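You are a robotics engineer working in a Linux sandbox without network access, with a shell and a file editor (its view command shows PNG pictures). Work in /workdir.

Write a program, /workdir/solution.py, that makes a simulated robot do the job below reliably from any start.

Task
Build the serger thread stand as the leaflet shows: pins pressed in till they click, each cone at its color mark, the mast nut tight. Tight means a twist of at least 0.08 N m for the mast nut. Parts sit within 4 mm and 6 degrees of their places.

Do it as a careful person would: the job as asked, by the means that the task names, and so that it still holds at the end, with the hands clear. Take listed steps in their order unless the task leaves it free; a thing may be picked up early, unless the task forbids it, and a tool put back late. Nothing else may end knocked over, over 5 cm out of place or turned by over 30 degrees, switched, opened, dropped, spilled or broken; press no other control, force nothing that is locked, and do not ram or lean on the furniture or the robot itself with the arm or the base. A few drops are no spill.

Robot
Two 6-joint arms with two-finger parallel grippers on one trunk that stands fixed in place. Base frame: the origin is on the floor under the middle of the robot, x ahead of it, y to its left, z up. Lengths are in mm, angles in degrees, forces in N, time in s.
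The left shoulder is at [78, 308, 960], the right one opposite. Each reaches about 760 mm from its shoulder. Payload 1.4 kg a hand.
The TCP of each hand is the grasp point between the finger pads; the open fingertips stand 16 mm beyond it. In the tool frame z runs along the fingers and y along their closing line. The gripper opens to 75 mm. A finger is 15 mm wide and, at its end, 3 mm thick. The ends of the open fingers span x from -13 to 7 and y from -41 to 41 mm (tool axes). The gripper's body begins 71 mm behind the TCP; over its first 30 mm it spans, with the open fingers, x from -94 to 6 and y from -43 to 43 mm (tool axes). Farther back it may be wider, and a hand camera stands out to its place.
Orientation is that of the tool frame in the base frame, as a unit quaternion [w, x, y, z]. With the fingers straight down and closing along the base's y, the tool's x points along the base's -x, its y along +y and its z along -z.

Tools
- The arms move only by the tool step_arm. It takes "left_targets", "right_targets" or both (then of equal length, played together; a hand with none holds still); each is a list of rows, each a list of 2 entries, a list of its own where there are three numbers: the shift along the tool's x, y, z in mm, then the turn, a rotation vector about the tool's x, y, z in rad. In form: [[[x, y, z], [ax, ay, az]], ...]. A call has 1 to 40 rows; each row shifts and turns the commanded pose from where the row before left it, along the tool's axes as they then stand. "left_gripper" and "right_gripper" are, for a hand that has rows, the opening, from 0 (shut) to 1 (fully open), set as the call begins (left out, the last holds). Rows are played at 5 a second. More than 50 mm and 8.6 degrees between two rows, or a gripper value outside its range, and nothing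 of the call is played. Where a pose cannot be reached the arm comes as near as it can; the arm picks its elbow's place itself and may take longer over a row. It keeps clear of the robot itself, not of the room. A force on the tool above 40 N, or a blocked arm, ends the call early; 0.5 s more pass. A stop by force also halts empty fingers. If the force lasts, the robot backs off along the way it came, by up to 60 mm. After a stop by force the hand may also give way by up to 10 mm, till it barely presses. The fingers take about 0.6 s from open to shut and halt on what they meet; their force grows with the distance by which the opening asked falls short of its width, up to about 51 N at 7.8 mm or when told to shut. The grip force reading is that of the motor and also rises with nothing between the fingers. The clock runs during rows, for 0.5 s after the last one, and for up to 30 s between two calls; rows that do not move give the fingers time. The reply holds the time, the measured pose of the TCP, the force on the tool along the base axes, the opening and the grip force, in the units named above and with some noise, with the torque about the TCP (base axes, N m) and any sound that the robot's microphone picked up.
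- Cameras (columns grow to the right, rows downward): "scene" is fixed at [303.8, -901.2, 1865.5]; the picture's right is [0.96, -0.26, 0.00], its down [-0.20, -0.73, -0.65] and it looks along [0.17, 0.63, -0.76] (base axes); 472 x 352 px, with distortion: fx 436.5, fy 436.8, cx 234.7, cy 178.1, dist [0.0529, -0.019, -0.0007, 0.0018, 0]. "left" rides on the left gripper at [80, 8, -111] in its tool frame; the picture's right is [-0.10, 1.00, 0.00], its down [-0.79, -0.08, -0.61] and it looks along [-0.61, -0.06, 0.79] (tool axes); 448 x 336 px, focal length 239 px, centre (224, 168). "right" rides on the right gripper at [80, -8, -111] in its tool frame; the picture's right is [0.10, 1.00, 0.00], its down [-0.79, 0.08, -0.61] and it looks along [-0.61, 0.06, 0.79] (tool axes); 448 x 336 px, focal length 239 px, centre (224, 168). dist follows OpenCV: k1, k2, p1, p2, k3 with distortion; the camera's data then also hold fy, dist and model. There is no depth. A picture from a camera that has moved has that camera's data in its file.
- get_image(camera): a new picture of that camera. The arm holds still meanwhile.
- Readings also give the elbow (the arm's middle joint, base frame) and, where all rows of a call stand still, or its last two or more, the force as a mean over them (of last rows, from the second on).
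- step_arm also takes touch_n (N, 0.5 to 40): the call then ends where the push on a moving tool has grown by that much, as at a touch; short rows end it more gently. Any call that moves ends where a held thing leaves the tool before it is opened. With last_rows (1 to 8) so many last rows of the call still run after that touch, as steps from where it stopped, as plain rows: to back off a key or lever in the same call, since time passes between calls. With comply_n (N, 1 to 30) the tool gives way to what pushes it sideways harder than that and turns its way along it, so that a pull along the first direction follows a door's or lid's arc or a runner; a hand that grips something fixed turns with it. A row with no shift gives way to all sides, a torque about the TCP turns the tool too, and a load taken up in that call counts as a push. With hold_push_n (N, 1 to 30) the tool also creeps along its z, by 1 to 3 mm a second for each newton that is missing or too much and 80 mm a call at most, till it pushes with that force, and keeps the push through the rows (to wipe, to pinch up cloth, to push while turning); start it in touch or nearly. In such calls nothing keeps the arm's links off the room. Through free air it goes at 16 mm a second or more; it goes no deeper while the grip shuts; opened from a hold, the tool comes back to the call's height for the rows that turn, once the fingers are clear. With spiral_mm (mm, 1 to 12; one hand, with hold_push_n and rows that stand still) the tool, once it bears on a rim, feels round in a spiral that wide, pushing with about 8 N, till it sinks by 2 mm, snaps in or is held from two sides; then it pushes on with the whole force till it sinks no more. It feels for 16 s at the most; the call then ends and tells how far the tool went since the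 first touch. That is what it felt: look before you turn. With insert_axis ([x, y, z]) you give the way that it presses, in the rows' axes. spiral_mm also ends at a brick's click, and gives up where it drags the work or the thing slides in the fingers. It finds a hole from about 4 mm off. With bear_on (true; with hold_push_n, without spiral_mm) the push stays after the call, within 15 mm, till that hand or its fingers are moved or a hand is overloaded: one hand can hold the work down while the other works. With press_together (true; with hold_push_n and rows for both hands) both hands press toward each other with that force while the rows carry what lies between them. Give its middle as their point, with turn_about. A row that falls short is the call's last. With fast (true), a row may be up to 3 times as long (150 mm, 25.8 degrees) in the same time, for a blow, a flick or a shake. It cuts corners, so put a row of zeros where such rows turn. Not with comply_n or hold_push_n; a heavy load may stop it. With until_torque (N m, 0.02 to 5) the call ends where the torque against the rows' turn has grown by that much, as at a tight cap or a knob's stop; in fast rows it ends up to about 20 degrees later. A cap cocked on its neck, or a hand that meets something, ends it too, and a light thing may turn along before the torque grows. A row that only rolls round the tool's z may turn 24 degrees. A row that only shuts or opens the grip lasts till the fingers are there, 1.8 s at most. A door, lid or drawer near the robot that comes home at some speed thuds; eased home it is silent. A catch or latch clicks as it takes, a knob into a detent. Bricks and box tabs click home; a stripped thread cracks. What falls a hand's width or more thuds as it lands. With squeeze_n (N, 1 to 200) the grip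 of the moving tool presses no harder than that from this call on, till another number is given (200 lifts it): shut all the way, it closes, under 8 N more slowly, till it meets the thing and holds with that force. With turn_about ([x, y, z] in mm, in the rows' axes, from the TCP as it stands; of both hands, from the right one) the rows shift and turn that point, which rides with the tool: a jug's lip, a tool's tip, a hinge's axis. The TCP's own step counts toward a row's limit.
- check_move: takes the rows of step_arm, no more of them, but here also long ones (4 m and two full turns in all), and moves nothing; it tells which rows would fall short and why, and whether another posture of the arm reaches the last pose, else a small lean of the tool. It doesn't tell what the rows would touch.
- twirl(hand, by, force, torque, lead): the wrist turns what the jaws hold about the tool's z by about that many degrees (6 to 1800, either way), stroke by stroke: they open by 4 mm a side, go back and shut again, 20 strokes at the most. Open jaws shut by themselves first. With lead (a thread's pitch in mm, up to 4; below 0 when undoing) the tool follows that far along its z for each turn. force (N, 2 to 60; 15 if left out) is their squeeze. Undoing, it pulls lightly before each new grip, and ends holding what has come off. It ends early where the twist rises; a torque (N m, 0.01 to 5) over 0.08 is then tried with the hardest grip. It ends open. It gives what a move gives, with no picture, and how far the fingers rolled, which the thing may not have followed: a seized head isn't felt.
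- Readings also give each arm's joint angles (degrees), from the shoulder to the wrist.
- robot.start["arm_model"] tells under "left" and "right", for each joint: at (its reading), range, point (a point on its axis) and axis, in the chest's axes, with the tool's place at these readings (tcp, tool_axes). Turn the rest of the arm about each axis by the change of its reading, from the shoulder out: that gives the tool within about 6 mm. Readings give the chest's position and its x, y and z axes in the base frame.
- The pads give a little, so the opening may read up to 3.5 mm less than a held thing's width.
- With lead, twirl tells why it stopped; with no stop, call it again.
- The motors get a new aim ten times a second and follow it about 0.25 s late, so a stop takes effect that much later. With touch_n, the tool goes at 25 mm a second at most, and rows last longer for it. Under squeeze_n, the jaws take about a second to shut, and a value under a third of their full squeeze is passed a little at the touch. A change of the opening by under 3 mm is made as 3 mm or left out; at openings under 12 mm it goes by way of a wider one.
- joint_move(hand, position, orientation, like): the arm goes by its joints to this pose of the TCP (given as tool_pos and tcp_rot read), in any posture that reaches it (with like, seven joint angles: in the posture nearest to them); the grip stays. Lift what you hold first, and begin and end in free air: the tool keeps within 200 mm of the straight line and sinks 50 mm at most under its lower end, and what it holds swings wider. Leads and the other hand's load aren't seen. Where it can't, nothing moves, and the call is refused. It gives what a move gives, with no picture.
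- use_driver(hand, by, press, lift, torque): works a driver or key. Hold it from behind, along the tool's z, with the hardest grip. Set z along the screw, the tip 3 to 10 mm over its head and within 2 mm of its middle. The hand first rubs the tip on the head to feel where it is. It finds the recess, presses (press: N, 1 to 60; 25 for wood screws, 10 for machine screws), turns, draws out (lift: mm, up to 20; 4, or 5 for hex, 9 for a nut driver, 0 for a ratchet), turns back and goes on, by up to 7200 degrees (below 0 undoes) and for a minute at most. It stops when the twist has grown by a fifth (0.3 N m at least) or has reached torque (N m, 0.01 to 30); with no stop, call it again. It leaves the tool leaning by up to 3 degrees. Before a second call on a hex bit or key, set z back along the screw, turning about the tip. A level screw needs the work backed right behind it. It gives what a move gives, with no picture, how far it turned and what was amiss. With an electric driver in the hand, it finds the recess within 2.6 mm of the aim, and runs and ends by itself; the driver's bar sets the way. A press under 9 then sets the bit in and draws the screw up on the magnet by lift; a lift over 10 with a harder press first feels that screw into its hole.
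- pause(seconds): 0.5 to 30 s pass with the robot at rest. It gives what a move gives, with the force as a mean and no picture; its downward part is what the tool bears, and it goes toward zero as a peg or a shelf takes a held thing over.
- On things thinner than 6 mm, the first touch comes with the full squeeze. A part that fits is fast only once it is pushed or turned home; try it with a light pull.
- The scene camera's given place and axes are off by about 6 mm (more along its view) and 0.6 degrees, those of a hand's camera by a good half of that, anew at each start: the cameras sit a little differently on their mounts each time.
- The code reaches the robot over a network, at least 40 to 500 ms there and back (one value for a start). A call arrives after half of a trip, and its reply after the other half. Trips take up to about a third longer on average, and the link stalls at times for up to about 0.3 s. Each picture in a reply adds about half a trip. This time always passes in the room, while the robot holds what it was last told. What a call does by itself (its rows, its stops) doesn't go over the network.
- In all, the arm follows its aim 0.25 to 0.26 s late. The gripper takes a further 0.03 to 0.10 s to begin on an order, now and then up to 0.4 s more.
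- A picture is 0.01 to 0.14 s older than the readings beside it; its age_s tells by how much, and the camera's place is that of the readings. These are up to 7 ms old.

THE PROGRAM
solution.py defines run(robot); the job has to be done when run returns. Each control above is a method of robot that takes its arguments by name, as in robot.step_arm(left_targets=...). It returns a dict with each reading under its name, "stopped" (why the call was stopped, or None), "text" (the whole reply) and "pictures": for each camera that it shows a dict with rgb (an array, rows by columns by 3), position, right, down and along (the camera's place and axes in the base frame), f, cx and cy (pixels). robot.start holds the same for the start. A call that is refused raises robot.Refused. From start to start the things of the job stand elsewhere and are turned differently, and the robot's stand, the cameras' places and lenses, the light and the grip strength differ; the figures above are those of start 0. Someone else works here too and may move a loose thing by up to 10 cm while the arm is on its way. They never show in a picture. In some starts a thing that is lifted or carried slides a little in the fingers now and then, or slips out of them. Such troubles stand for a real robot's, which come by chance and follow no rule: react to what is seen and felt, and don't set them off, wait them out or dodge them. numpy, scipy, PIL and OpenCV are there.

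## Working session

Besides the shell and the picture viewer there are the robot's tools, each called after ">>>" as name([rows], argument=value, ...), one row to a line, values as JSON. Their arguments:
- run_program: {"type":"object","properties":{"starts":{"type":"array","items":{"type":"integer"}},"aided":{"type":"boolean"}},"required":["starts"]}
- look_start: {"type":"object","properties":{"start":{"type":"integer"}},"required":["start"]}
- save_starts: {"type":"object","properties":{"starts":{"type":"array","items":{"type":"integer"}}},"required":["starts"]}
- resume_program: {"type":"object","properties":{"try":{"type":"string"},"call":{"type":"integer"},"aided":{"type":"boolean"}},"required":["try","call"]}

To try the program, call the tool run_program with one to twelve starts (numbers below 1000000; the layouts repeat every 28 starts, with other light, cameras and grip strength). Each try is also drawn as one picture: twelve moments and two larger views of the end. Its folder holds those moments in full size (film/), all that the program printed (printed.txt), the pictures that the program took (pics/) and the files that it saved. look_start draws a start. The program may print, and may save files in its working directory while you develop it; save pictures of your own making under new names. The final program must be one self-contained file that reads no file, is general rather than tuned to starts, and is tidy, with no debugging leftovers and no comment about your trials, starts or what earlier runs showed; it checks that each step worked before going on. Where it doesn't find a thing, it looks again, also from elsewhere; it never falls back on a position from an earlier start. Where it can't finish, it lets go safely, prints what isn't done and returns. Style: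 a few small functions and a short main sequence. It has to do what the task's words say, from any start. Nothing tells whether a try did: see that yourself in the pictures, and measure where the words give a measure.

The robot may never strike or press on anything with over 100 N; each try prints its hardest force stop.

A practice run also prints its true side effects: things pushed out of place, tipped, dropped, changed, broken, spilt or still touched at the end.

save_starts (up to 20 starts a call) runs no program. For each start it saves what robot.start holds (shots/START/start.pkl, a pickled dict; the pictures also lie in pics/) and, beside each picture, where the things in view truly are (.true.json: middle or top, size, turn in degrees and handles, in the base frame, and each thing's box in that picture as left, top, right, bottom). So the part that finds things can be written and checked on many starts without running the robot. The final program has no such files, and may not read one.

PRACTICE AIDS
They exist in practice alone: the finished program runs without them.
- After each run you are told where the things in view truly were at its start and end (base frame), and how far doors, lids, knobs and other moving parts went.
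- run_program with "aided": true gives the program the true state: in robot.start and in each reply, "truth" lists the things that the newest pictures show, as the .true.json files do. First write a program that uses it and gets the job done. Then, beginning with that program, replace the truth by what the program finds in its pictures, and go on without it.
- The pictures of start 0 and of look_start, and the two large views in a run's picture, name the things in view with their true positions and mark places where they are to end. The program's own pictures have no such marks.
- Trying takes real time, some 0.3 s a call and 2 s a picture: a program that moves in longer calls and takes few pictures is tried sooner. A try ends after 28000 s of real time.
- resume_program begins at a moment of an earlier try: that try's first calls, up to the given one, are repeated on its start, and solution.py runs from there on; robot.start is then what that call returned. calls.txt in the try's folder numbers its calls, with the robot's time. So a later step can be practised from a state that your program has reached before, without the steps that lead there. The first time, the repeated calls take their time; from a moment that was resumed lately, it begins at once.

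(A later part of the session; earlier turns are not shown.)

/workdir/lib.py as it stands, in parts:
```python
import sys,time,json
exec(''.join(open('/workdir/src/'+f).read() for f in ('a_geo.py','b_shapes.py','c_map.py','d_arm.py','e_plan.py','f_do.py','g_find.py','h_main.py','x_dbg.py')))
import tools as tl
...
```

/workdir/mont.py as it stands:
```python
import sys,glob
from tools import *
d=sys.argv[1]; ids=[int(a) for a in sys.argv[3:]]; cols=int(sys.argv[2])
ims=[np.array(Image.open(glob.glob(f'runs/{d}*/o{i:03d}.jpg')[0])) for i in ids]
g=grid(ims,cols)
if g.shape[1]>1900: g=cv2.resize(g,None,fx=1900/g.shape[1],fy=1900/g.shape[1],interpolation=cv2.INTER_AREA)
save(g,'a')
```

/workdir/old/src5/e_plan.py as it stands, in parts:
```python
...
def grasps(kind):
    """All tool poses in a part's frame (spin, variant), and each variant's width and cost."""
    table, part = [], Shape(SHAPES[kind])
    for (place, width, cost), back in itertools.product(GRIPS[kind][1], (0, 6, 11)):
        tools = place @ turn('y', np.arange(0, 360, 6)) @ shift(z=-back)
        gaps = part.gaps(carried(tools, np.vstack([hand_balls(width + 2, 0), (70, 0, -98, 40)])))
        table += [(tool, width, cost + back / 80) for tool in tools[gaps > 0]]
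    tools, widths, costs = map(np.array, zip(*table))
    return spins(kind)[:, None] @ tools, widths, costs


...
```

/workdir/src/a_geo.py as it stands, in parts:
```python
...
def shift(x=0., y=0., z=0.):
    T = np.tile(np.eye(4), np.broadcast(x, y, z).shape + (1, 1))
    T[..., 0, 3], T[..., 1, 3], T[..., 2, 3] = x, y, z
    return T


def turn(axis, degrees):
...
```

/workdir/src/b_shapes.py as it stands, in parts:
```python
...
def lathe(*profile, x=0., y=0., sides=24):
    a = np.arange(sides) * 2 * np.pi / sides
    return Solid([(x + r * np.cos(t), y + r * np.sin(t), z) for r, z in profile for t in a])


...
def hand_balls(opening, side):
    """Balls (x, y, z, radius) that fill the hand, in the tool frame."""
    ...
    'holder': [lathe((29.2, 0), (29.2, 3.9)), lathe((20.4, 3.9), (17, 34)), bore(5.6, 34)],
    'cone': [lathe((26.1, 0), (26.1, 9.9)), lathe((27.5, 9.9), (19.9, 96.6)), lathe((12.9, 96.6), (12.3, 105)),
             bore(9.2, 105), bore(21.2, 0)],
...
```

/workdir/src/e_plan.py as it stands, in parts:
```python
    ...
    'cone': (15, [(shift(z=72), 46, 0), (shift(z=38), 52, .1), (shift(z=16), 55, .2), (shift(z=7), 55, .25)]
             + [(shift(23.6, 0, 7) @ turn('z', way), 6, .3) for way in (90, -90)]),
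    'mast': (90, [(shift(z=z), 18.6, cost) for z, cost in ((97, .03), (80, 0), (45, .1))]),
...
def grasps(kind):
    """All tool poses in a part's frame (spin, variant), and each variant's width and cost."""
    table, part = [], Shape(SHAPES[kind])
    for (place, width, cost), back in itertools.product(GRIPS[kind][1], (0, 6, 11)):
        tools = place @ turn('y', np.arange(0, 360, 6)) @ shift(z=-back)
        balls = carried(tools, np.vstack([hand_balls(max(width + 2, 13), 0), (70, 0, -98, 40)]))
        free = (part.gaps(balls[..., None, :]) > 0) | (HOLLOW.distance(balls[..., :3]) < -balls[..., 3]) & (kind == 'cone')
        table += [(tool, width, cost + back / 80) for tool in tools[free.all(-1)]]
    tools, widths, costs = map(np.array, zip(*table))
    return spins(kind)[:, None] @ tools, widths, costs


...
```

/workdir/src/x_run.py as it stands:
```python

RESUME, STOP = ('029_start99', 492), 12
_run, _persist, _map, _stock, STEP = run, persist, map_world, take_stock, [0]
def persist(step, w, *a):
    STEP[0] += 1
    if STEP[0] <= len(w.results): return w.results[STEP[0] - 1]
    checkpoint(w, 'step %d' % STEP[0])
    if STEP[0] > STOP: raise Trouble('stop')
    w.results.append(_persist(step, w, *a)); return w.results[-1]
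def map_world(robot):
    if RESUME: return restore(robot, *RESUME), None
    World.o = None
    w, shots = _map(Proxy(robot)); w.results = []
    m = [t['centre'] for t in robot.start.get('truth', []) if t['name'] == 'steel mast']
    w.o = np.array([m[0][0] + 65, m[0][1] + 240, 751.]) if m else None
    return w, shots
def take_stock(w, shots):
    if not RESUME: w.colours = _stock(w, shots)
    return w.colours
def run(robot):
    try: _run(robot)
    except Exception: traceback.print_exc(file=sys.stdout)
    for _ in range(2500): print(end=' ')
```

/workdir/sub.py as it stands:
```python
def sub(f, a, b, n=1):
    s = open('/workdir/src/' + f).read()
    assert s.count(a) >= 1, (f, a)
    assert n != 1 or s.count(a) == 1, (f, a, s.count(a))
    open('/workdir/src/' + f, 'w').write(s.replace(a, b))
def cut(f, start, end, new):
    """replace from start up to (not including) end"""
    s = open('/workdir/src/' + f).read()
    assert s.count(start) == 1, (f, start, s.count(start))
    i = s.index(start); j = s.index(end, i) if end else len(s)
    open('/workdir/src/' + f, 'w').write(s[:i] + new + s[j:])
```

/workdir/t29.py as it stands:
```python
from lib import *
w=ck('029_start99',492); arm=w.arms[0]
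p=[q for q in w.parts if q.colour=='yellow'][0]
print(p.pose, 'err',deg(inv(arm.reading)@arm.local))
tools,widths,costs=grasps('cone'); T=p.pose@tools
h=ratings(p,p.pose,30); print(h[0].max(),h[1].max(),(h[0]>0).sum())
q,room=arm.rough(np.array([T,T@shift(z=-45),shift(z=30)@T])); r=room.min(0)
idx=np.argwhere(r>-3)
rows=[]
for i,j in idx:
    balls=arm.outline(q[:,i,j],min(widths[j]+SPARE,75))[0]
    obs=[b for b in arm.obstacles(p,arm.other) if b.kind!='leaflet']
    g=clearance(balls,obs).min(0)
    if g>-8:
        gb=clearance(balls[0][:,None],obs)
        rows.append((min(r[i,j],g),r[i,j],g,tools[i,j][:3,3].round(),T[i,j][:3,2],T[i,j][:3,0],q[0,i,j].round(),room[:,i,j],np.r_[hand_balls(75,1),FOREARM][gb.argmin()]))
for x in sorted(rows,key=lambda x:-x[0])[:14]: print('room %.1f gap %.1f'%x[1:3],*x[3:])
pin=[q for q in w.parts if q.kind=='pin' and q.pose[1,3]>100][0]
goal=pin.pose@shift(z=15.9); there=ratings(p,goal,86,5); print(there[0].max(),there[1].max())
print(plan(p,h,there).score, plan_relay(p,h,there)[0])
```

```bash
cd /workdir && cut -c1-230 runs/030_start99/printed.txt | head -50; python mont.py 030_start99 3 108 109 110 111 112 114
```

```text
CHECKPOINT 492 step 12 t 763.7
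 fetch cone [221. 330.  16.] score 0.36 left at [-24.   2.   3.] dir [0.17 0.65 0.74] w 6 -> right at [ 0.  0. 72.] dir [ 0.05 -0.09 -0.99] w 46 [-179.   67.  222.]
  look 106 #497 left tool [-0.44 -1.18  0.46  0.13 -0.09 -0.1 ] mat 0.30 | cone m0.56 s184 e1.8 [ 0.01 -0.03 -0.04  0.1   0.38 -0.05]
  look 107 #500 left tool [-0.62  0.02  0.31  0.   -0.09  0.02] mat 0.43 | cone m0.56 s184 e1.9 [ 0.03 -0.09  0.16 -0.31 -0.18  0.16]
  look 108 #503 left tool [ 0.61 -0.79 -0.05  0.07  0.07 -0.09] mat 0.33 | cone m0.43 s186 e1.9 [ 0.06  0.03 -0.19  0.22  0.31 -0.02]
  look 109 #508 left tool [ 0.75  0.26 -0.46 -0.02  0.1   0.01]  | cone m0.37 s185 e1.8 [-0.06  0.15 -0.22 -0.33  0.17  0.02]
   seized cone width 9.1 of 6 miss [-0.09 -3.3   0.56  0.42 -0.13 -0.8 ]
  look 110 #513 left tool [-0.39  0.07  0.13  0.01 -0.06  0.04] mat 0.75 | cone m0.56 s166 e3.9 [-0.    6.27 -0.89  5.42  1.36  0.1 ]
  look 111 #516 left tool [-1.77 -0.49  0.12  0.17 -0.46 -0.09] mat 0.90 racks 0.36 base 0.90 socket 0.71 | cone m0.51 s167 e4.4 [-0.05 -0.3  -0.08 -0.51  0.09 -0.01] | low holder* m0.36 s38 e0.5
  look 112 #520 right tool [ 1.13 -0.35  0.09 -0.05  0.14  0.07]  | cone m0.63 s230 e2.4 [-2.31 -7.6  -1.35 -2.3   2.11  0.45]
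  look 113 #524 right tool [-0.16 -0.26  0.19  0.   -0.04 -0.04]  | cone m0.62 s238 e2.2 [-0.03  0.35 -0.02  0.03  0.21  0.01]
  look 114 #527 right tool [ 0.04 -0.15  0.02  0.01 -0.   -0.01]  | cone m0.52 s239 e2.5 [-0.13 -0.47 -0.05 -0.18  0.17 -0.21]
   seized cone width 45.1 of 46 miss [ 0.58 -0.63 -0.17 -0.11  0.22 -0.44]
  look 115 #533 right tool [-0.03 -0.    0.05 -0.   -0.   -0.  ]  | cone m0.62 s231 e2.8 [-0.28  0.57 -0.51  0.62  0.77  0.12]
 put down at [-130.  -100.     0.1]
  look 116 #536 right tool [ 0.49 -0.98  0.76  0.03  0.11  0.1 ] mat 0.94 racks 0.71 base 0.92 | cone m0.67 s231 e3.5 [-0.05  0.22 -0.06  0.18  0.06  0.1 ] | low holder* m0.43 s13 e0.5
  look 117 #543 right tool [ 0.47 -1.5   0.84  0.11  0.1   0.24] mat 0.86 racks 0.77 base 0.95 socket 0.84 | cone m0.70 s247 e0.8 [-4.36  2.09 -0.06  0.17  0.21 -0.45]
 fetch cone [-131. -105.    0.] score 0.97 left at [ 0.  0. 72.] dir [-0.35 -0.2  -0.91] w 46 ->  
  look 118 #549 left tool [ 0.2  -1.11  0.37  0.15  0.06  0.18] mat 0.84 racks 0.75 base 0.93 socket 0.93 | cone m0.77 s180 e0.8 [-0.18  0.37  0.15  0.09 -0.09 -0.14]
  look 119 #552 left tool [-0.04 -0.2  -0.04 -0.03 -0.01  0.06] mat 0.57 racks 0.65 base 0.94 socket 0.93 | cone m0.80 s247 e0.8 [ 0.17 -0.34 -0.02 -0.08 -0.09  0.47]
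  look 120 #557 left tool [ 0.34  0.24  0.3  -0.02  0.06  0.01] mat 0.46 racks 0.85 base 0.93 socket 1.00 | cone m0.76 s247 e0.7 [-0.02 -0.18 -0.07 -0.29 -0.04 -0.22]
  look 121 #562 left tool [ 0.08  0.51  0.13 -0.07  0.01  0.01] mat 0.54 racks 0.75 base 0.96 | cone m0.78 s246 e0.7 [-0.05 -0.08 -0.12  0.08  0.15  0.16] | low holder* m0.43 s11 e0.5
   seized cone width 47.0 of 46 miss [ 0.31  0.11 -0.12 -0.19  0.12  0.22]
  look 122 #565 left tool [ 0.63  0.53  0.36 -0.08  0.12  0.05] mat 0.32 base 0.96 socket 0.92 | cone m0.72 s237 e0.6 [ 0.11 -0.16 -0.07  0.48 -0.18  0.11]
  look 123 #568 left tool [-0.26  0.13 -0.3  -0.01 -0.06 -0.03] mat 0.93 base 0.96 socket 0.86 | pin m1.00 s15 e0.5 [-0.02  0.05  0.   -0.11 -0.03  0.  ] | cone m0.53 s237 e0.9 [ 0.47  0.35  0.01  0.36 -0.54 -0.08]
    hover [ 0. -0.] [ 1.17 -0.05 78.69 -0.2  -0.24 -0.14] calls 3 trim [ 0.24 -0.39 -0.04 -0.44 -0.19  0.18]
  look 124 #573 left tool [ 0.01 -0.51 -0.07  0.05  0.02  0.05] mat 0.89 base 0.97 socket 0.89 | pin m1.00 s8 e0.5 [-0.   -0.01  0.    0.03  0.01  0.  ] | cone m0.50 s236 e1.2 [-0.07 -0.    0.01  0.02  0.03 -0.06]
    hover [ 0. -0.] [-0.41  0.73 79.87  0.26 -0.18  0.15] calls 1 trim [ 0.29 -0.64  0.42 -0.82 -0.18  0.31]
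    push #575 to 74.0 with 0: [ 0.99 -0.2  73.71 -0.24 -0.13  0.16] F [ 2.8 -0.6 -0.8] open 47.0
    push #576 to 64.0 with 2: [ 1.64  0.51 59.87  0.14 -0.72 -0.04] F [ 1.  -0.5 -0.5] open 47.0
    push #577 to 41.9 with 2: [ 2.12  1.64 34.27  0.25 -0.77 -0.28] F [ 1.4  0.2 -1.5] open 47.0
    push #578 to 16.3 with 2: [ 1.75  0.84 10.61  0.03 -0.62 -0.16] F [-0.2 -0.1 -1.2] open 47.0
    push #579 to 0.0 with 2: [ 0.35 -0.02  0.5  -0.17 -0.18 -0.22] F [-1.1  0.2 -0.3] open 47.0
    push #580 to 0.0 with 5: [ 0.13  0.95  0.37 -0.2   0.08 -0.1 ] F [ 2.   0.3 -1.5] open 47.0
  look 125 #583 left tool [-0.44 -0.26 -0.04 -0.02 -0.08  0.05] mat 0.91 base 0.96 socket 0.90 | cone m0.71 s244 e0.5 [ 0.58 -0.35 -0.13  0.62 -0.24  0.01] | low cone* m0.43 s33 e0.4
CHECKPOINT 583 step 13 t 912.7
Gave up: stop. Not in place or not tight: mast, extension, bar, nut.
                                                                                                                                                                                                                                      
```

View /workdir/v/a.png

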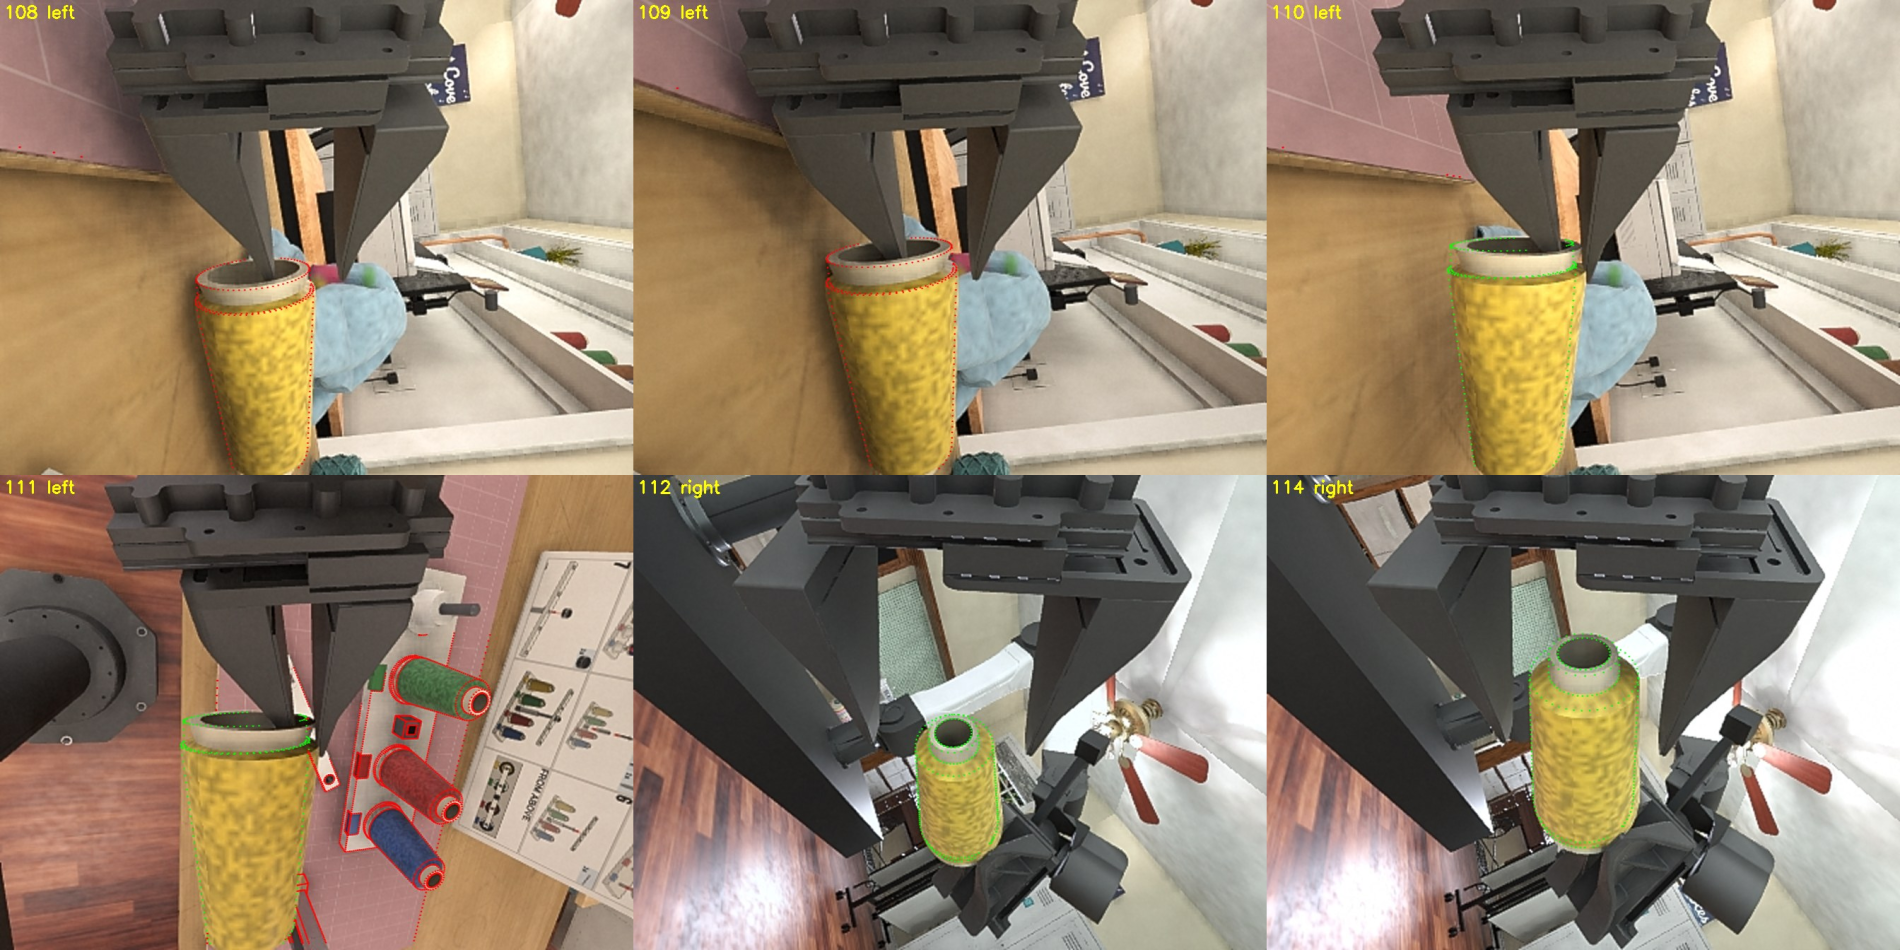

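```bash
cd /workdir && export OMP_NUM_THREADS=1 OPENBLAS_NUM_THREADS=1 && python - <<'E'
from sub import *
sub('b_shapes.py',"lathe((26.1, 0), (26.1, 9.9))","lathe((26.1, 0), (24.8, 9.9))")
sub('e_plan.py',"turn('z', way), 6, .3)","turn('z', way), 10, .3)")
sub('e_plan.py',"hand_balls(max(width + 2, 13), 0)","hand_balls(width + 2, 0)")
sub('x_run.py',"('029_start99', 492), 12","('029_start92', 868), 99")
E
python t29.py | tail -1; python - <<'E'
from lib import *
t,w,c=grasps('cone'); print((w==10).sum(), t[0,w==10][:,:3,3].round(), t[0,w==10][:,:3,2])
E
./build.sh src/x_dbg.py src/x_log.py src/x_run.py
```

```text
0.0 0.0
6 [[24.  6. -3.]
 [24.  4. -3.]
 [24.  3. -3.]
 [24. -6. -3.]
 [24. -4. -3.]
 [24. -3. -3.]] [[-0.   -0.5   0.87]
 [-0.   -0.41  0.91]
 [-0.   -0.31  0.95]
 [-0.    0.5   0.87]
 [-0.    0.41  0.91]
 [-0.    0.31  0.95]]
```

>>> resume_program(try="029_start92", call=868, aided=true)

```text
start 92: the program ran to its end; ended at 2191 s after 308 calls; force stops 0; side effects: none; picture: runs/031_start92/film.png
truly, at the start (base frame, mm): cone holder middle [418.0, -251.0, 768.0], turned 9.0 degrees; serger cone middle [680.0, 285.0, 763.0], turned 103.0 degrees; cone holder middle [247.0, -176.0, 768.0], turned 134.0 degrees; serger cone middle [435.0, 340.0, 803.0], turned -124.0 degrees; cone holder middle [520.0, -275.0, 768.0], turned -90.0 degrees; serger cone middle [501.0, 245.0, 803.0], turned -3.0 degrees; cone holder middle [613.0, -316.0, 763.0], turned 2.0 degrees; serger cone middle [425.0, 233.0, 803.0], turned -90.0 degrees; steel mast middle [350.0, -260.0, 806.0], turned -90.0 degrees; mast extension middle [350.0, -320.0, 807.0], turned -90.0 degrees; thread guide bar middle [339.0, -74.0, 757.0], turned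 -82.0 degrees; spool pin middle [345.0, 345.0, 799.0], turned -90.0 degrees; spool pin middle [345.0, 299.0, 799.0], turned -90.0 degrees; spool pin middle [345.0, 253.0, 799.0], turned -90.0 degrees; spool pin middle [345.0, 207.0, 799.0], turned -90.0 degrees; mast nut middle [356.0, -449.0, 754.0], turned 46.0 degrees
truly, at the end (base frame, mm): cone holder middle [459.0, -158.0, 790.0], turned 42.0 degrees; serger cone middle [459.0, 118.0, 829.0], turned 107.0 degrees; serger cone middle [459.0, 37.0, 829.0], turned -169.0 degrees; serger cone middle [461.0, -76.0, 829.0], turned -49.0 degrees; cone holder middle [460.0, -75.0, 790.0], turned 30.0 degrees; serger cone middle [460.0, -158.0, 829.0], turned -127.0 degrees; steel mast middle [460.0, -20.0, 828.0], turned 1.0 degrees; mast extension middle [460.0, -20.0, 919.0], turned 3.0 degrees; thread guide bar middle [460.0, -20.0, 959.0], turned -91.0 degrees; mast nut middle [460.0, -20.0, 973.0], turned 45.0 degrees
```

```bash
cd /workdir && export OMP_NUM_THREADS=1 OPENBLAS_NUM_THREADS=1 && python - <<'E'
from sub import *
sub('e_plan.py',"shift(23.6, 0, 7) @ turn('z', way), 10, .3)","shift(23.3, 0, 6) @ turn('z', way), 11, .3)")
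E
python t29.py | tail -1; python - <<'E'
from lib import *
t,w,c=grasps('cone'); print((w==11).sum(), np.c_[t[0,w==11][:,:3,3].round(), t[0,w==11][:,:3,2]])
E
python brief.py 031; grep -v "look\|stroke\|top:" runs/031_start92/printed.txt | cut -c1-200 | head -30; grep "look" runs/031_start92/printed.txt | sed -n 9,24p | cut -c1-220
```

```text
0.17157415032655704 0.3524386791312593
20 [[23.    4.    2.   -0.   -0.74  0.67]
 [23.    4.    2.   -0.   -0.67  0.74]
 [23.    4.    1.   -0.   -0.59  0.81]
 [23.    3.    1.   -0.   -0.5   0.87]
 [23.    2.    1.   -0.   -0.41  0.91]
 [23.    6.   -3.   -0.   -0.59  0.81]
 [23.    6.   -4.   -0.   -0.5   0.87]
 [23.    4.   -4.   -0.   -0.41  0.91]
 [23.    3.   -4.   -0.   -0.31  0.95]
 [23.    2.   -5.   -0.   -0.21  0.98]
 [23.   -4.    2.   -0.    0.74  0.67]
 [23.   -4.    2.   -0.    0.67  0.74]
 [23.   -4.    1.   -0.    0.59  0.81]
 [23.   -3.    1.   -0.    0.5   0.87]
 [23.   -2.    1.   -0.    0.41  0.91]
 [23.   -6.   -3.   -0.    0.59  0.81]
 [23.   -6.   -4.   -0.    0.5   0.87]
 [23.   -4.   -4.   -0.    0.41  0.91]
 [23.   -3.   -4.   -0.    0.31  0.95]
 [23.   -2.   -5.   -0.    0.21  0.98]]
== runs/031_start92
 nut 0.74 r w27:
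   [o176] afresh Falsex2
   [o177] NO FIT
   [o177] Trouble: cannot make out the scene round the nut
 nut 0.71 r w27: o181
   [o182] put down at [-80.   20.    0.1]
 nut 0.75 r w27: o188
   [o191] afresh Falsex2
   [o192] NO FIT 2@5x2 2@6x3 2@2 3@2
   [o194] strokes right at [-0. -6. 19.] dir [ 0.    0.59 -0.81] w 27 105 (5.1 -1.9) -0.07 (5.3 -6.0) 0.05 0.01 (4.8 -6.6) 0.04 0.00 (4.1 -6.8) 0.00 0.05 (3.8 -6.2) 0.07 0.04 (3.5 -8.6) 0.05 0.03 (3.2 -8.5) 0.00 0.05 (3.0 -8.8) 0.01 0.03 (2.5 -9.2) 0.03 0.02 (1.9 -9.0) 0.06 0.02 (1.4 -9.4) 0.04 0.05 (0.9 -9.3) 0.35 0.31 (0.5 -1.2) 0.27 (-0.0 -15.4) (-0.2 -7.5) (-0.0 -1.9) (-0.1 -1.4)
   [o211] The stand is built.
CHECKPOINT 868 step 16 t 1500.5
 locate nut dark True [0.83 0.67 0.66] [ -58. -429.    2.] axis [-0.29  0.32  0.9 ] e1.8
 locate nut dark True [0.89 0.78 0.65] [ -59. -430.    3.] axis [-0.02 -0.59  0.81] e0.3
    bore -0.00
    bore 0.08
    bore 0.00
    bore 0.10
 fetch nut [ -59. -426.   -3.] score 0.74 right at [ 0.  0. 21.] dir [-0. -0. -1.] w 27 ->  
   afresh False
   afresh False
  NO FIT
Trouble: cannot make out the scene round the nut
 fetch nut [ -60. -426.   -3.] score 0.71 right at [-1.  5. 20.] dir [ 0.13 -0.48 -0.87] w 27 ->  
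   seized nut width 25.8 of 27 miss [ 0.31 -0.93  0.36  0.1   0.2   0.08]
 put down at [-80.   20.    0.1]
 fetch nut [-82.  19.  -0.] score 0.75 right at [-1.  4. 20.] dir [ 0.11 -0.39 -0.91] w 27 ->  
   seized nut width 25.8 of 27 miss [-2.2  -0.49 -0.66  0.14 -0.25  0.25]
    hover [-0.  0.] [-0.4  -0.03  6.18 -0.43 -0.2   0.07] calls 1 trim [ 0.17  0.46 -1.05  0.83 -0.11  0.06]
   afresh False
   afresh False
  NO FIT
    hover [-0.  0.] [ 1.07  0.09  8.64 -0.23 -0.23  0.06] calls 3 trim [ 0.34  0.74 -2.21  1.15 -0.14  0.14]
    push #975 to 2.0 with 0: [ 1.33 -2.12  5.61 -0.8  -0.29 -0.03] F [-1.3 -0.9  0.5] open 25.8
    push #976 to -2.0 with 2: [ 0.76 -4.29  5.16 -1.51 -0.19  0.06] F [-2.6 -0.8  0.4] open 25.8
    hover [0.3  0.47] [0.57 0.56 8.22 0.05 0.04 0.02] calls 2 trim [ 0.43  0.78 -2.47  1.28 -0.31  0.15]
    push #979 to 2.0 with 0: [ 0.83 -1.89  5.95 -0.64  0.04  0.  ] F [2.1 1.2 1.9] open 25.8
    push #980 to -2.0 with 2: [ 0.81 -4.16  5.37 -1.6  -0.04  0.09] F [-0.9 -0.1  1.5] open 25.8
    hover [-0.52 -0.49] [-0.22 -0.16  7.23  0.31  0.24  0.14] calls 2 trim [ 0.33  0.52 -2.08  0.85 -0.05  0.14]
    push #983 to 2.0 with 0: [ 0.53 -2.35  5.84 -0.64  0.03  0.05] F [1.8 1.5 2.3] open 25.8
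    push #984 to -2.0 with 2: [ 0.42 -5.53  5.67 -1.65 -0.16  0.27] F [-0.9 -1.   1.3] open 25.8
  look 176 #898 right tool [-0.54  0.62 -0.41 -0.19 -0.11 -0.03] mat 0.42 | nut m0.62 s78 e0.9 [-1.08  0.14 -0.04 -1.23  0.57  0.04]
  look 177 #901 right tool [-0. -0.  0.  0. -0.  0.] mat 0.42 | nut m0.62 s78 e0.9 [ 0.  0.  0. -0. -0.  0.]
  look 178 #910 right tool [ 0.18 -0.28  0.06  0.03  0.06  0.11] mat 1.00 | nut m0.79 s66 e0.4 [ 0.45  0.2  -0.07 -0.05  0.47 -0.06]
  look 179 #913 right tool [-0.12 -0.16 -0.04  0.03 -0.02 -0.05] mat 0.92 | nut m0.81 s74 e0.3 [ 0.11 -0.01  0.03 -0.34  0.44 -0.33]
  look 180 #917 right tool [-0.19 -0.54  0.08  0.08 -0.02  0.05] mat 0.57 | nut m0.73 s76 e0.4 [ 0.01 -0.01  0.2  -0.33 -0.   -0.32]
  look 181 #922 right tool [ 0.04 -0.02  0.02  0.02 -0.   -0.05] mat 0.58 | nut m0.79 s75 e0.5 [ 0.01  0.04  0.19  0.02 -0.16 -0.12]
  look 182 #927 right tool [-0.4  -0.27 -0.02  0.05 -0.07 -0.06] mat 0.96 | nut m0.87 s53 e0.1 [-0.68 -0.65  0.07 -0.7  -0.23 -0.03]
  look 183 #931 right tool [ 0.67  0.05  0.1  -0.05  0.1   0.02] mat 0.87 racks 0.92 base 0.75 socket 0.69 | nut m0.60 s53 e0.3 [-0.07 -0.06  0.1   0.38  0.15 -0.  ] | low holder* m0.44 s32 e0.7
  look 184 #939 right tool [ 0.51 -0.21  0.38  0.    0.09  0.15] mat 0.71 racks 0.92 base 0.81 socket 0.67 | nut m0.78 s72 e0.5 [ 0.19  1.88 -0.19  0.32 -0.09 -0.11] | low holder* m0.42 s41 e0.7
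  look 185 #943 right tool [ 0.2   0.2   0.4  -0.02  0.04 -0.01] mat 0.95 racks 0.76 base 0.84 socket 0.59 | nut m0.77 s79 e0.2 [-0.02  0.34  0.07  0.23 -0.03 -0.06] | low holder* m0.37 s51 e0.6
  look 186 #946 right tool [ 0.23 -1.59  0.18  0.2   0.05  0.2 ] mat 0.91 racks 0.83 base 0.76 socket 0.62 | nut m0.80 s76 e0.3 [ 0.01  0.02 -0.16  0.03  0.02 -0.01] | low holder* m0.44 s43 e0.7 | low holder* m0.34 s10 e
  look 187 #951 right tool [ 0.27  0.35  0.12 -0.07  0.05 -0.01] mat 0.95 racks 0.89 base 0.73 socket 0.80 | nut m0.77 s80 e0.4 [ 0.05 -0.01 -0.08  0.01 -0.05 -0.1 ] | low cone* m0.33 s18 e0.8 | low holder* m0.39 s43 e0.
  look 188 #956 right tool [ 1.02  0.16  0.36 -0.02  0.16 -0.  ] mat 0.97 racks 1.00 base 0.74 socket 0.92 | nut m0.70 s79 e0.5 [ 0.09 -0.17 -0.   -0.07  0.05  0.01]
  look 189 #960 right tool [ 0.63 -0.08  0.2   0.    0.11  0.1 ] mat 0.93 racks 0.86 base 0.75 socket 0.78 | nut m0.75 s57 e0.7 [-0.34 -0.52  1.14  0.5  -0.1   0.  ] | low holder* m0.38 s32 e0.7 | low holder* m0.39 s30 e
  look 190 #963 right tool [ 0.48 -0.1   0.18  0.07  0.12 -0.05] mat 0.97 racks 0.92 base 0.69 | extension m0.71 s90 e2.6 [ 0.02  0.33 -0.19  0.03 -0.03 -0.12] | nut m0.73 s57 e1.0 [-0.03 -0.05 -0.04 -0.03  0.21 -0.02] |
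  look 191 #966 right tool [ 0.49 -1.99  0.1   0.19  0.06  0.15] mat 0.98 racks 0.91 base 0.67 | extension m0.70 s86 e1.9 [ 0.37  0.63  0.1  -0.3   0.55 -0.05] | nut m0.71 s57 e0.6 [ 0.04 -0.08 -0.05  0.01  0.06 -0.01] |
```

```bash
cd /workdir && for s in 90 91 84 108 95 107; do python brief.py 029_start$s | grep -v "^ pin\|^ holder\|^ cone .* 5@[-0-9]*$\|^ mast" | cut -c1-700; done
```

```text
== runs/029_start90
   [o] afresh Truex2
   [o55] put down at [-140.  -80.    0.]
   [o67] Trouble: the holder has moved
   [o84] put down at [-140.  -80.    0.]
   [o94] colour cone 1.00 e0.4
 cone 0.95 l w46:
   [o98] colour cone 0.45 e0.4 o98 2@59 2@37 2@16 2@1 5@1
   [o117] afresh False
   [o117] afresh True
 cone 0.52 l> w46: o122 o127
   [o128] put down at [-140.  -80.    0.]
 extension 0.81 r w19: o150 4@19x8 4@4 10@-0
 bar 0.35 l> w20: o160 o165 2@5 8@-12
 nut 0.67 l w27: o182 2@1 3@1
   [o187] strokes left at [-8. -2. 17.] dir [ 0.72  0.19 -0.67] w 27 75 (6.0 2.4) 0.01 (5.6 -3.8) 0.03 0.04 (5.0 -5.9) 0.07 0.03 (4.3 -6.5) -0.02 0.01 (3.9 -6.5) 0.02 0.06 (3.6 -7.5) 0.05 0.06 (3.0 -7.4) 0.05 0.02 (1.5 -7.3) 0.04 0.00 (2.3 -7.9) 0.07 0.06 (2.0 -8.3) 0.01 0.04 (1.6 -8.4) 0.05 0.01 (1.2 -8.4) 0.03 0.04 (0.7 -8.3) 0.05 0.07 (0.2 -7.7) 0.08 0.00 (-0.2 -9.2) 0.05 0.02 (-0.6 -8.6) -0.01 0.34 (-1.0 -2.1) 0.09 0.38 (-0.9 -16.4) (-1.2 -8.8) (-1.3 -1.5) (-0.9 -1.8)
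   [o208] The stand is built.
== runs/029_start91
   [o] afresh Truex2
   [o69] Trouble: missed the holder
   [o77] Trouble: missed the holder
 cone 0.96 l w46:
   [o91] Trouble: the cone has moved
 cone 0.56 l> w46: o128 o133
   [o134] put down at [  30. -260.    0.]
 extension 0.86 l w19: o156 4@6 10@0
 bar 0.38 l> w20: o164 o169 2@11x3 2@10 2@11x5 2@10 2@-0 8@-6
 nut 0.68 l w27: o206 2@1 3@1
   [o211] strokes left at [-6. -3. 19.] dir [ 0.51  0.29 -0.81] w 27 105 (6.2 -2.2) 0.05 (5.8 -5.7) 0.01x2 (5.2 -5.7) 0.05 0.06 (4.5 -6.3) 0.03x2 (4.1 -6.4) 0.03 0.06 (3.3 -5.7) 0.02 0.06 (2.8 -6.4) 0.08 0.05 (2.1 -6.3) 0.02 0.01 (1.8 -6.3) 0.01 0.05 (0.9 -6.8) 0.04 0.05 (0.4 -6.7) 0.00 0.07 (-0.3 -7.3) 0.29 0.35 (-0.7 0.7) 0.39 (-0.4 -14.8) (-0.2 -6.9) (-0.1 -1.9) (-0.6 -0.9)
   [o228] The stand is built.
== runs/029_start84
   [o] afresh Truex2
   [o75] put down at [-60. -60.   0.]
   [o85] colour cone 0.64 e0.4
 cone 0.72 l w46:
   [o88] colour cone 0.74 e0.4
   [o89] colour cone 0.67 e0.4 o89 2@60 2@37 2@15 2@1 5@1
 cone 0.94 l w46: o105
   [o106] put down at [-60. -60.   0.]
 extension 0.90 r w19:
   [o134] colour nut 0.56 e2.5 o136 4@4 10@2
 bar 0.37 r> w12: o144 o149 2@13 2@12x3 2@1 8@1
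 nut 0.69 r w27: o164 2@1 3@1
   [o169] strokes right at [-5. -8. 15.] dir [ 0.43  0.75 -0.5 ] w 27 75 (6.4 -0.4) 0.03 (6.1 -6.7) 0.03 0.00 (5.7 -7.7) 0.07 0.02 (5.3 -8.2) 0.07 0.13 (4.6 -8.0) 0.04 0.08 (4.3 -8.4) 0.05 0.00 (4.1 -9.2) 0.07 0.04 (3.6 -9.2) 0.05 0.01 (3.1 -9.2) 0.02 0.05 (2.8 -8.7) 0.03 0.01 (0.8 -9.5) 0.05 0.00 (0.2 -9.4) 0.04 0.03 (-0.2 -9.0) 0.07 0.01 (0.8 -7.9) 0.12 0.04 (0.8 -6.8) 0.09 0.06 (0.4 -6.0) 0.04 0.29 (0.0 -0.9)
   [o186] #1016 step_arm: stopped in row 11 (right hand): the torque grew by the amount asked; the commanded pose is now 0.11 0.35 (0.2 -0.4) 0.30 0.29 (-0.1 -11.2) (-0.2 -9.1) (-0.2 -4.6) (0.1 -0.7)
   [o191] The stand is built.
== runs/029_start108
   [o] afresh Truex2
   [o42] colour cone 0.04 e70.0
   [o42] Trouble: the cone has moved
   [o58] colour holder 1.00 e0.3 o58 2@62 2@37 2@12 2@0 4@1
   [o65] Trouble: the holder has moved
   [o82] put down at [-90. 120.   0.]
 cone 0.95 l w46:
   [o95] colour cone 1.00 e0.4 o96 2@61 2@38 2@16 2@0 5@0
 cone 0.97 l w46:
   [o101] colour cone 0.00 e109.9
   [o101] Trouble: the cone has moved
 cone 0.94 l w46:
   [o115] afresh Falsex2
   [o116] NO FIT
   [o116] Trouble: cannot make out the scene round the cone
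 cone 0.91 l w46:
   [o118] Trouble: the cone has moved
 extension 0.88 r w19: o155 4@5 10@2
 bar 0.37 l> w12: o163 o168 2@12 2@-0 8@0
   [o178] afresh Falsex2
   [o179] NO FIT
 nut 0.28 r> w27: o185 o190 2@0 3@-0
   [o195] strokes left at [-9. -2. 16.] dir [ 0.78  0.21 -0.59] w 27 75 (6.4 -0.9) 0.03 (5.9 -5.9) 0.05x2 (5.6 -6.1) 0.13 0.07 (4.9 -6.2) 0.02 0.03 (4.5 -6.8) 0.03 0.05 (3.6 -6.5) 0.05 0.03 (3.5 -7.3) 0.02x2 (3.1 -7.7) 0.01 0.05 (2.6 -8.5) 0.03 0.01 (0.7 -8.2) 0.06 0.05 (0.0 -5.9) 0.08 0.07 (-0.3 -5.6) 0.04 0.10 (0.5 -7.2) 0.05 0.09 (0.2 -6.2) 0.06 0.08 (-0.2 -9.1) 0.06 0.04 (-0.4 -6.2) 0.04 0.38 (-0.7 -1.7) 0.19 0.11 (-0.0 -13.7) (0.1 -7.1) (0.3 -1.8) (0.2 -0.4)
   [o216] The stand is built.
== runs/029_start95
   [o] afresh True
   [o] afresh Falsex2
   [o4] afresh True
   [o73] put down at [-60. -80.   0.]
 cone 0.48 l> w46: o111 o116
   [o118] afresh Falsex2
   [o119] NO FIT 2@54 2@32 2@9 5@1
 extension 0.83 r w19: o132 4@5 10@3 12@2
 bar 0.38 l> w20: o140 o145 2@11 2@0 8@-3
 nut 0.65 r w27: o159 2@5 2@1 3@1
   [o164] strokes left at [-6. -2. 19.] dir [ 0.57  0.15 -0.81] w 27 90 (5.9 3.4) 0.07 (5.6 -4.8) 0.11 0.08 (5.1 -5.1) 0.01 0.04 (4.7 -5.3) 0.05 0.04 (4.3 -5.6) 0.05 0.02 (3.5 -6.1) 0.08 0.05 (3.1 -6.3) 0.05 0.02 (2.6 -6.5) 0.01 0.04 (2.0 -7.1) 0.05 0.03 (1.7 -6.7) 0.04x2 (1.1 -7.3) 0.03 0.08 (0.4 -7.3) 0.03x2 (-0.3 -7.8) 0.09 0.02 (-0.8 -8.3) 0.37 0.22 (-1.2 0.8) 0.16 (-0.6 -13.7) (-0.7 -5.8) (-0.6 -2.0) (-0.3 -0.5)
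   [o183] The stand is built.
== runs/029_start107
   [o] afresh Truex2
   [o44] afresh Falsex2
   [o45] NO FIT
   [o45] Trouble: cannot make out the scene round the holder
   [o72] afresh Falsex2
   [o73] NO FIT
   [o73] Trouble: cannot make out the scene round the holder
   [o78] put down at [-130.  -80.    0.]
   [o80] #385 check_move: None | right hand would fall short: row 1, 2, 3, 4, 5 (row 1: the arm would meet the robot's  o84 2@65 2@46 2@26 2@4 4@0
   [o88] colour cone 0.95 e0.4
 cone 0.95 l w46:
   [o92] colour cone 0.57 e0.4 o92 2@61 2@40 2@19 2@1 5@0
 extension 0.84 r w19: o132 4@3 10@-0
 bar 0.36 l> w20: o139 o144
   [o145] afresh Falsex2
   [o146] NO FIT 2@21x2 2@22 2@14 2@13 2@12 2@13x2 2@12x2 2@13
   [o149] afresh True 2@10x7 2@9 2@10x8 2@-1 8@-3
 nut 0.60 l w27: o168 2@5x3 2@0 3@0
   [o174] strokes left at [-7. -2. 18.] dir [ 0.65  0.17 -0.74] w 27 75 (6.1 -1.1) 0.02 (5.8 -6.6) 0.02 0.07 (5.2 -6.5) 0.06 0.09 (5.0 -6.9) 0.02 0.03 (4.5 -7.7) 0.09 0.01 (4.1 -8.2) 0.03 0.04 (3.8 -8.6) 0.05 0.03 (3.5 -8.9) 0.02 0.05 (2.9 -9.1) 0.03 0.07 (2.6 -8.2) 0.00 0.09 (2.2 -7.9) 0.08 0.02 (1.7 -8.0) 0.04 0.05 (1.4 -7.1) 0.10 0.02 (0.9 -7.8) 0.05 0.06 (0.6 -7.4) 0.01 0.05 (0.2 -7.8) 0.02 0.16 (-0.1 1.2) 0.41 0.42 (-0.2 -16.3) (-0.4 -8.2) (-0.2 -2.4) (0.2 -1.3)
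   [o195] The stand is built.
```

```bash
cd /workdir && grep -n -B8 -A3 "missed the holder" runs/029_start91/printed.txt | cut -c1-230; grep -n -B4 -A8 "cone has moved" runs/029_start108/printed.txt | cut -c1-200 | grep -v "low"; grep -n "locate nut" runs/029_start91/printed.txt
```

```text
158-    push #293 to 0.0 with 4: [ 0.09 -0.43  0.19 -0.39  0.28 -0.1 ] F [-2.6 -1.6  0.8] open 38.5
159-  look 65 #296 right tool [ 0.66 -0.16  0.54 -0.02  0.11 -0.03] mat 0.96 base 0.98 socket 0.86 | holder m0.75 s169 e1.0 [-0.39  0.04 -0.43 -0.23 -0.13  0.01] | low cone m0.44 s30 e0.9 | low cone m0.44 s84 e1.0
160-CHECKPOINT 296 step 8 t 517.0
161- fetch holder [  15. -255.   -0.] score 0.74 left at [ 0.  0. 20.] dir [ 0.15 -0.57 -0.81] w 39 ->  
162-  look 66 #302 left tool [ 0.16  0.37 -0.59 -0.09  0.03  0.05] mat 0.80 racks 0.74 | holder m0.94 s126 e0.0 [-0.11 -0.11  0.13  0.08  0.08 -0.01]
163-  look 67 #305 left tool [ 0.22  1.   -0.51 -0.13 -0.01 -0.02] mat 0.90 racks 0.81 base 0.87 | holder m0.91 s184 e0.2 [ 0.    0.03 -0.16 -0.02  0.06 -0.02]
164-  look 68 #310 left tool [ 0.58 -0.22  0.57  0.02  0.06 -0.01] mat 0.60 racks 0.85 base 0.43 | holder m0.87 s187 e0.5 [ 0.06  0.2  -0.05 -0.44  0.05  0.12] | low holder* m0.23 s26 e0.9 | low nut m0.37 s12 e0.7
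165-  look 69 #315 left tool [-0.06 -1.03  0.18  0.08  0.07  0.13] mat 0.91 racks 0.79 base 0.13 | holder m0.88 s179 e0.3 [ 0.08 -0.18  0.05  0.1  -0.09  0.21] | low nut m0.40 s16 e0.6
166:Trouble: missed the holder
167-  look 70 #326 right tool [-0.29 -0.38  0.33  0.12  0.11  0.04] mat 0.88 racks 0.71 base 0.94
168-  look 71 #329 right tool [ 0.59 -0.41  0.21  0.04  0.13  0.06] mat 0.84 racks 0.71 base 0.85 socket 0.70 | low cone m0.37 s51 e0.9
169-  look 72 #332 right tool [-0.37  0.21 -0.4  -0.13 -0.11 -0.05] mat 0.87 racks 0.72 base 0.88 socket 0.71 | low cone m0.35 s56 e1.0
170-  look 73 #335 right tool [-0.24  0.27 -0.17 -0.04  0.05 -0.04] mat 0.93 racks 0.69 base 0.77 socket 0.55 | low pin* m0.30 s19 e0.4 | low holder* m0.37 s30 e0.4
171- locate holder white True [1.07 1.05 1.05] [  13. -243.   18.] axis [-0.01  0.01  1.  ] e0.7
172- fetch holder [  13. -243.    1.] score 0.57 left at [ 0.  0. 20.] dir [ 0.13 -0.48 -0.87] w 39 ->  
173-  look 74 #341 left tool [-0.51 -1.24 -0.03  0.13  0.01  0.1 ] mat 0.83 racks 0.72 | holder m0.90 s143 e1.1 [-0.26  0.57  0.13 -0.41  0.3   0.  ]
174-  look 75 #344 left tool [ 0.97  0.28 -0.03  0.04  0.1  -0.09] mat 0.89 racks 0.71 base 0.93 | holder m0.73 s190 e0.9 [ 0.15 -0.02 -0.33 -0.31 -0.01  0.05] | low pin* m0.30 s34 e0.7 | low holder* m0.38 s60 e0.9
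175-  look 76 #346 left tool [ 0.22  0.65 -0.64 -0.07  0.03  0.03] mat 0.67 racks 0.82 base 0.91 | holder m0.88 s193 e0.3 [ 0.06 -0.34 -0.51  0.54  0.16  0.  ]
176-  look 77 #351 left tool [ 0.85 -0.6   0.58  0.13  0.12 -0.03] mat 0.76 racks 0.80 base 0.32 | holder m0.86 s185 e0.7 [-0.18 -0.03 -0.11 -0.2  -0.08 -0.1 ] | low holder* m0.21 s38 e0.9
177:Trouble: missed the holder
178-  look 78 #364 right tool [-0.35 -0.27  0.19  0.06  0.06  0.05] mat 0.96 racks 0.75 base 0.97
179-  look 79 #367 right tool [ 0.41  0.19  0.02 -0.01  0.07 -0.05] mat 0.95 racks 0.74 base 0.83 socket 0.64
180-  look 80 #370 right tool [-0.59  0.74 -0.08 -0.11 -0.07  0.02] mat 0.89 racks 0.71 base 0.85 socket 0.67 | low cone m0.35 s48 e1.1
103-      #185 step_arm: None | heard: snap
104-    push #185 to 0.0 with 20: [ 0.85  0.27 -0.57 -0.13  0.11  0.07] F [-11.6   2.9  -2. ] open 11.0
106-    colour cone 0.04 e70.0
107:Trouble: the cone has moved
112- locate cone blue True [0.94 0.53 0.36] [ 59. 204.  37.] axis [ 0.73 -0.65  0.21] e1.5
113-CHECKPOINT 203 step 5 t 424.0
114- fetch holder [ 160. -336.    1.] score 0.88 right at [-3. -1. 25.] dir [ 0.57  0.15 -0.81] w 39 ->  
115-  look 47 #209 right tool [ 1.25  0.13  0.5   0.01  0.21 -0.1 ] mat 1.00 base 1.00 | holder m0.81 s138 e0.9 [ 0.19 -0.22 -0.14  0.75  0.33  0.12]
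--
230-CHECKPOINT 446 step 10 t 900.6
231- fetch cone [ 10. 345.  -0.] score 0.97 left at [ 0.  0. 72.] dir [ 0.48  0.13 -0.87] w 46 ->  
233-    colour cone 0.00 e109.9
234:Trouble: the cone has moved
237-  look 104 #464 left tool [ 0.12 -0.27  0.31 -0.02  0.01  0.08] mat 0.78 base 0.95 socket 0.80
239- locate cone blue True [0.93 0.93 0.65] [144. 274.  23.] axis [ 0.53 -0.84 -0.12] e1.3
240- fetch cone [ 10. 345.  -0.] score 0.94 left at [ 0.  0. 72.] dir [ 0.48 -0.13 -0.87] w 46 ->  
--
266-Trouble: cannot make out the scene round the cone
267- fetch cone [209. 339.  -9.] score 0.91 left at [ 0.  0. 72.] dir [ 0.64 -0.37 -0.67] w 46 ->  
268-  look 117 #528 left tool [ 0.05 -0.42  0.2   0.05  0.02  0.  ]  | cone m0.52 s141 e2.9 [ 0.06  0.08  0.01 -0.55  0.12  0.03]
269-  look 118 #531 left tool [-0.22  0.17 -0.19 -0.02 -0.02  0.01] mat 0.92 | cone m0.26 s185 e2.6 [-0.22 -0.23 -0.    0.42 -0.28 -0.03]
270:Trouble: the cone has moved
272-  look 120 #542 left tool [ 0.43  0.13  0.25 -0.01  0.09 -0.06] mat 1.00
273-  look 121 #545 left tool [ 0.76  0.78  0.4  -0.11  0.14 -0.02] mat 1.00
274-  look 122 #548 left tool [-0.15  0.59  0.21 -0.09  0.   -0.02] mat 0.95
276- fetch cone [203. 339. -11.] score 0.90 left at [ 0.  0. 72.] dir [ 0.7   0.4  -0.59] w 46 ->  
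277-  look 123 #552 left tool [-0.33 -0.09 -0.14  0.02 -0.04 -0.02]  | cone m0.71 s133 e1.0 [ 0.08  0.15 -0.84 -0.06  0.38 -0.02]
278-  look 124 #555 left tool [ 0.09 -0.2  -0.12  0.02 -0.   -0.  ] mat 0.50 | cone m0.78 s143 e1.4 [ 0.06 -1.13 -0.28  0.44  0.69  0.04]
23: locate nut dark True [1.13 1.01 0.86] [ -87. -398.    9.] axis [-0.34  0.05  0.94] e1.0
392: locate nut dark True [1.08 1.08 0.95] [ -87. -398.    8.] axis [-0.  0.  1.] e0.3
394: locate nut dark False [0.52 0.5  0.46] [ -89. -399.   16.] axis [-0.14 -0.08  0.99] e8.3
411: locate nut dark True [1.11 1.1  1.09] [ -87. -398.    9.] axis [-0.31  0.05  0.95] e0.6
413: locate nut dark False [0.55 0.52 0.49] [ -87. -399.   13.] axis [-0.25 -0.05  0.97] e4.5
418: locate nut dark True [0.84 0.43 0.42] [ -86. -396.    9.] axis [-0.31 -0.03  0.95] e1.8
421: locate nut dark True [0.96 0.91 0.85] [ -87. -398.    9.] axis [-0.01  0.01  1.  ] e0.8
```

```bash
cd /workdir && python mont.py 029_start91 3 67 68 69 75 76 77
```

```text
(no output)
```

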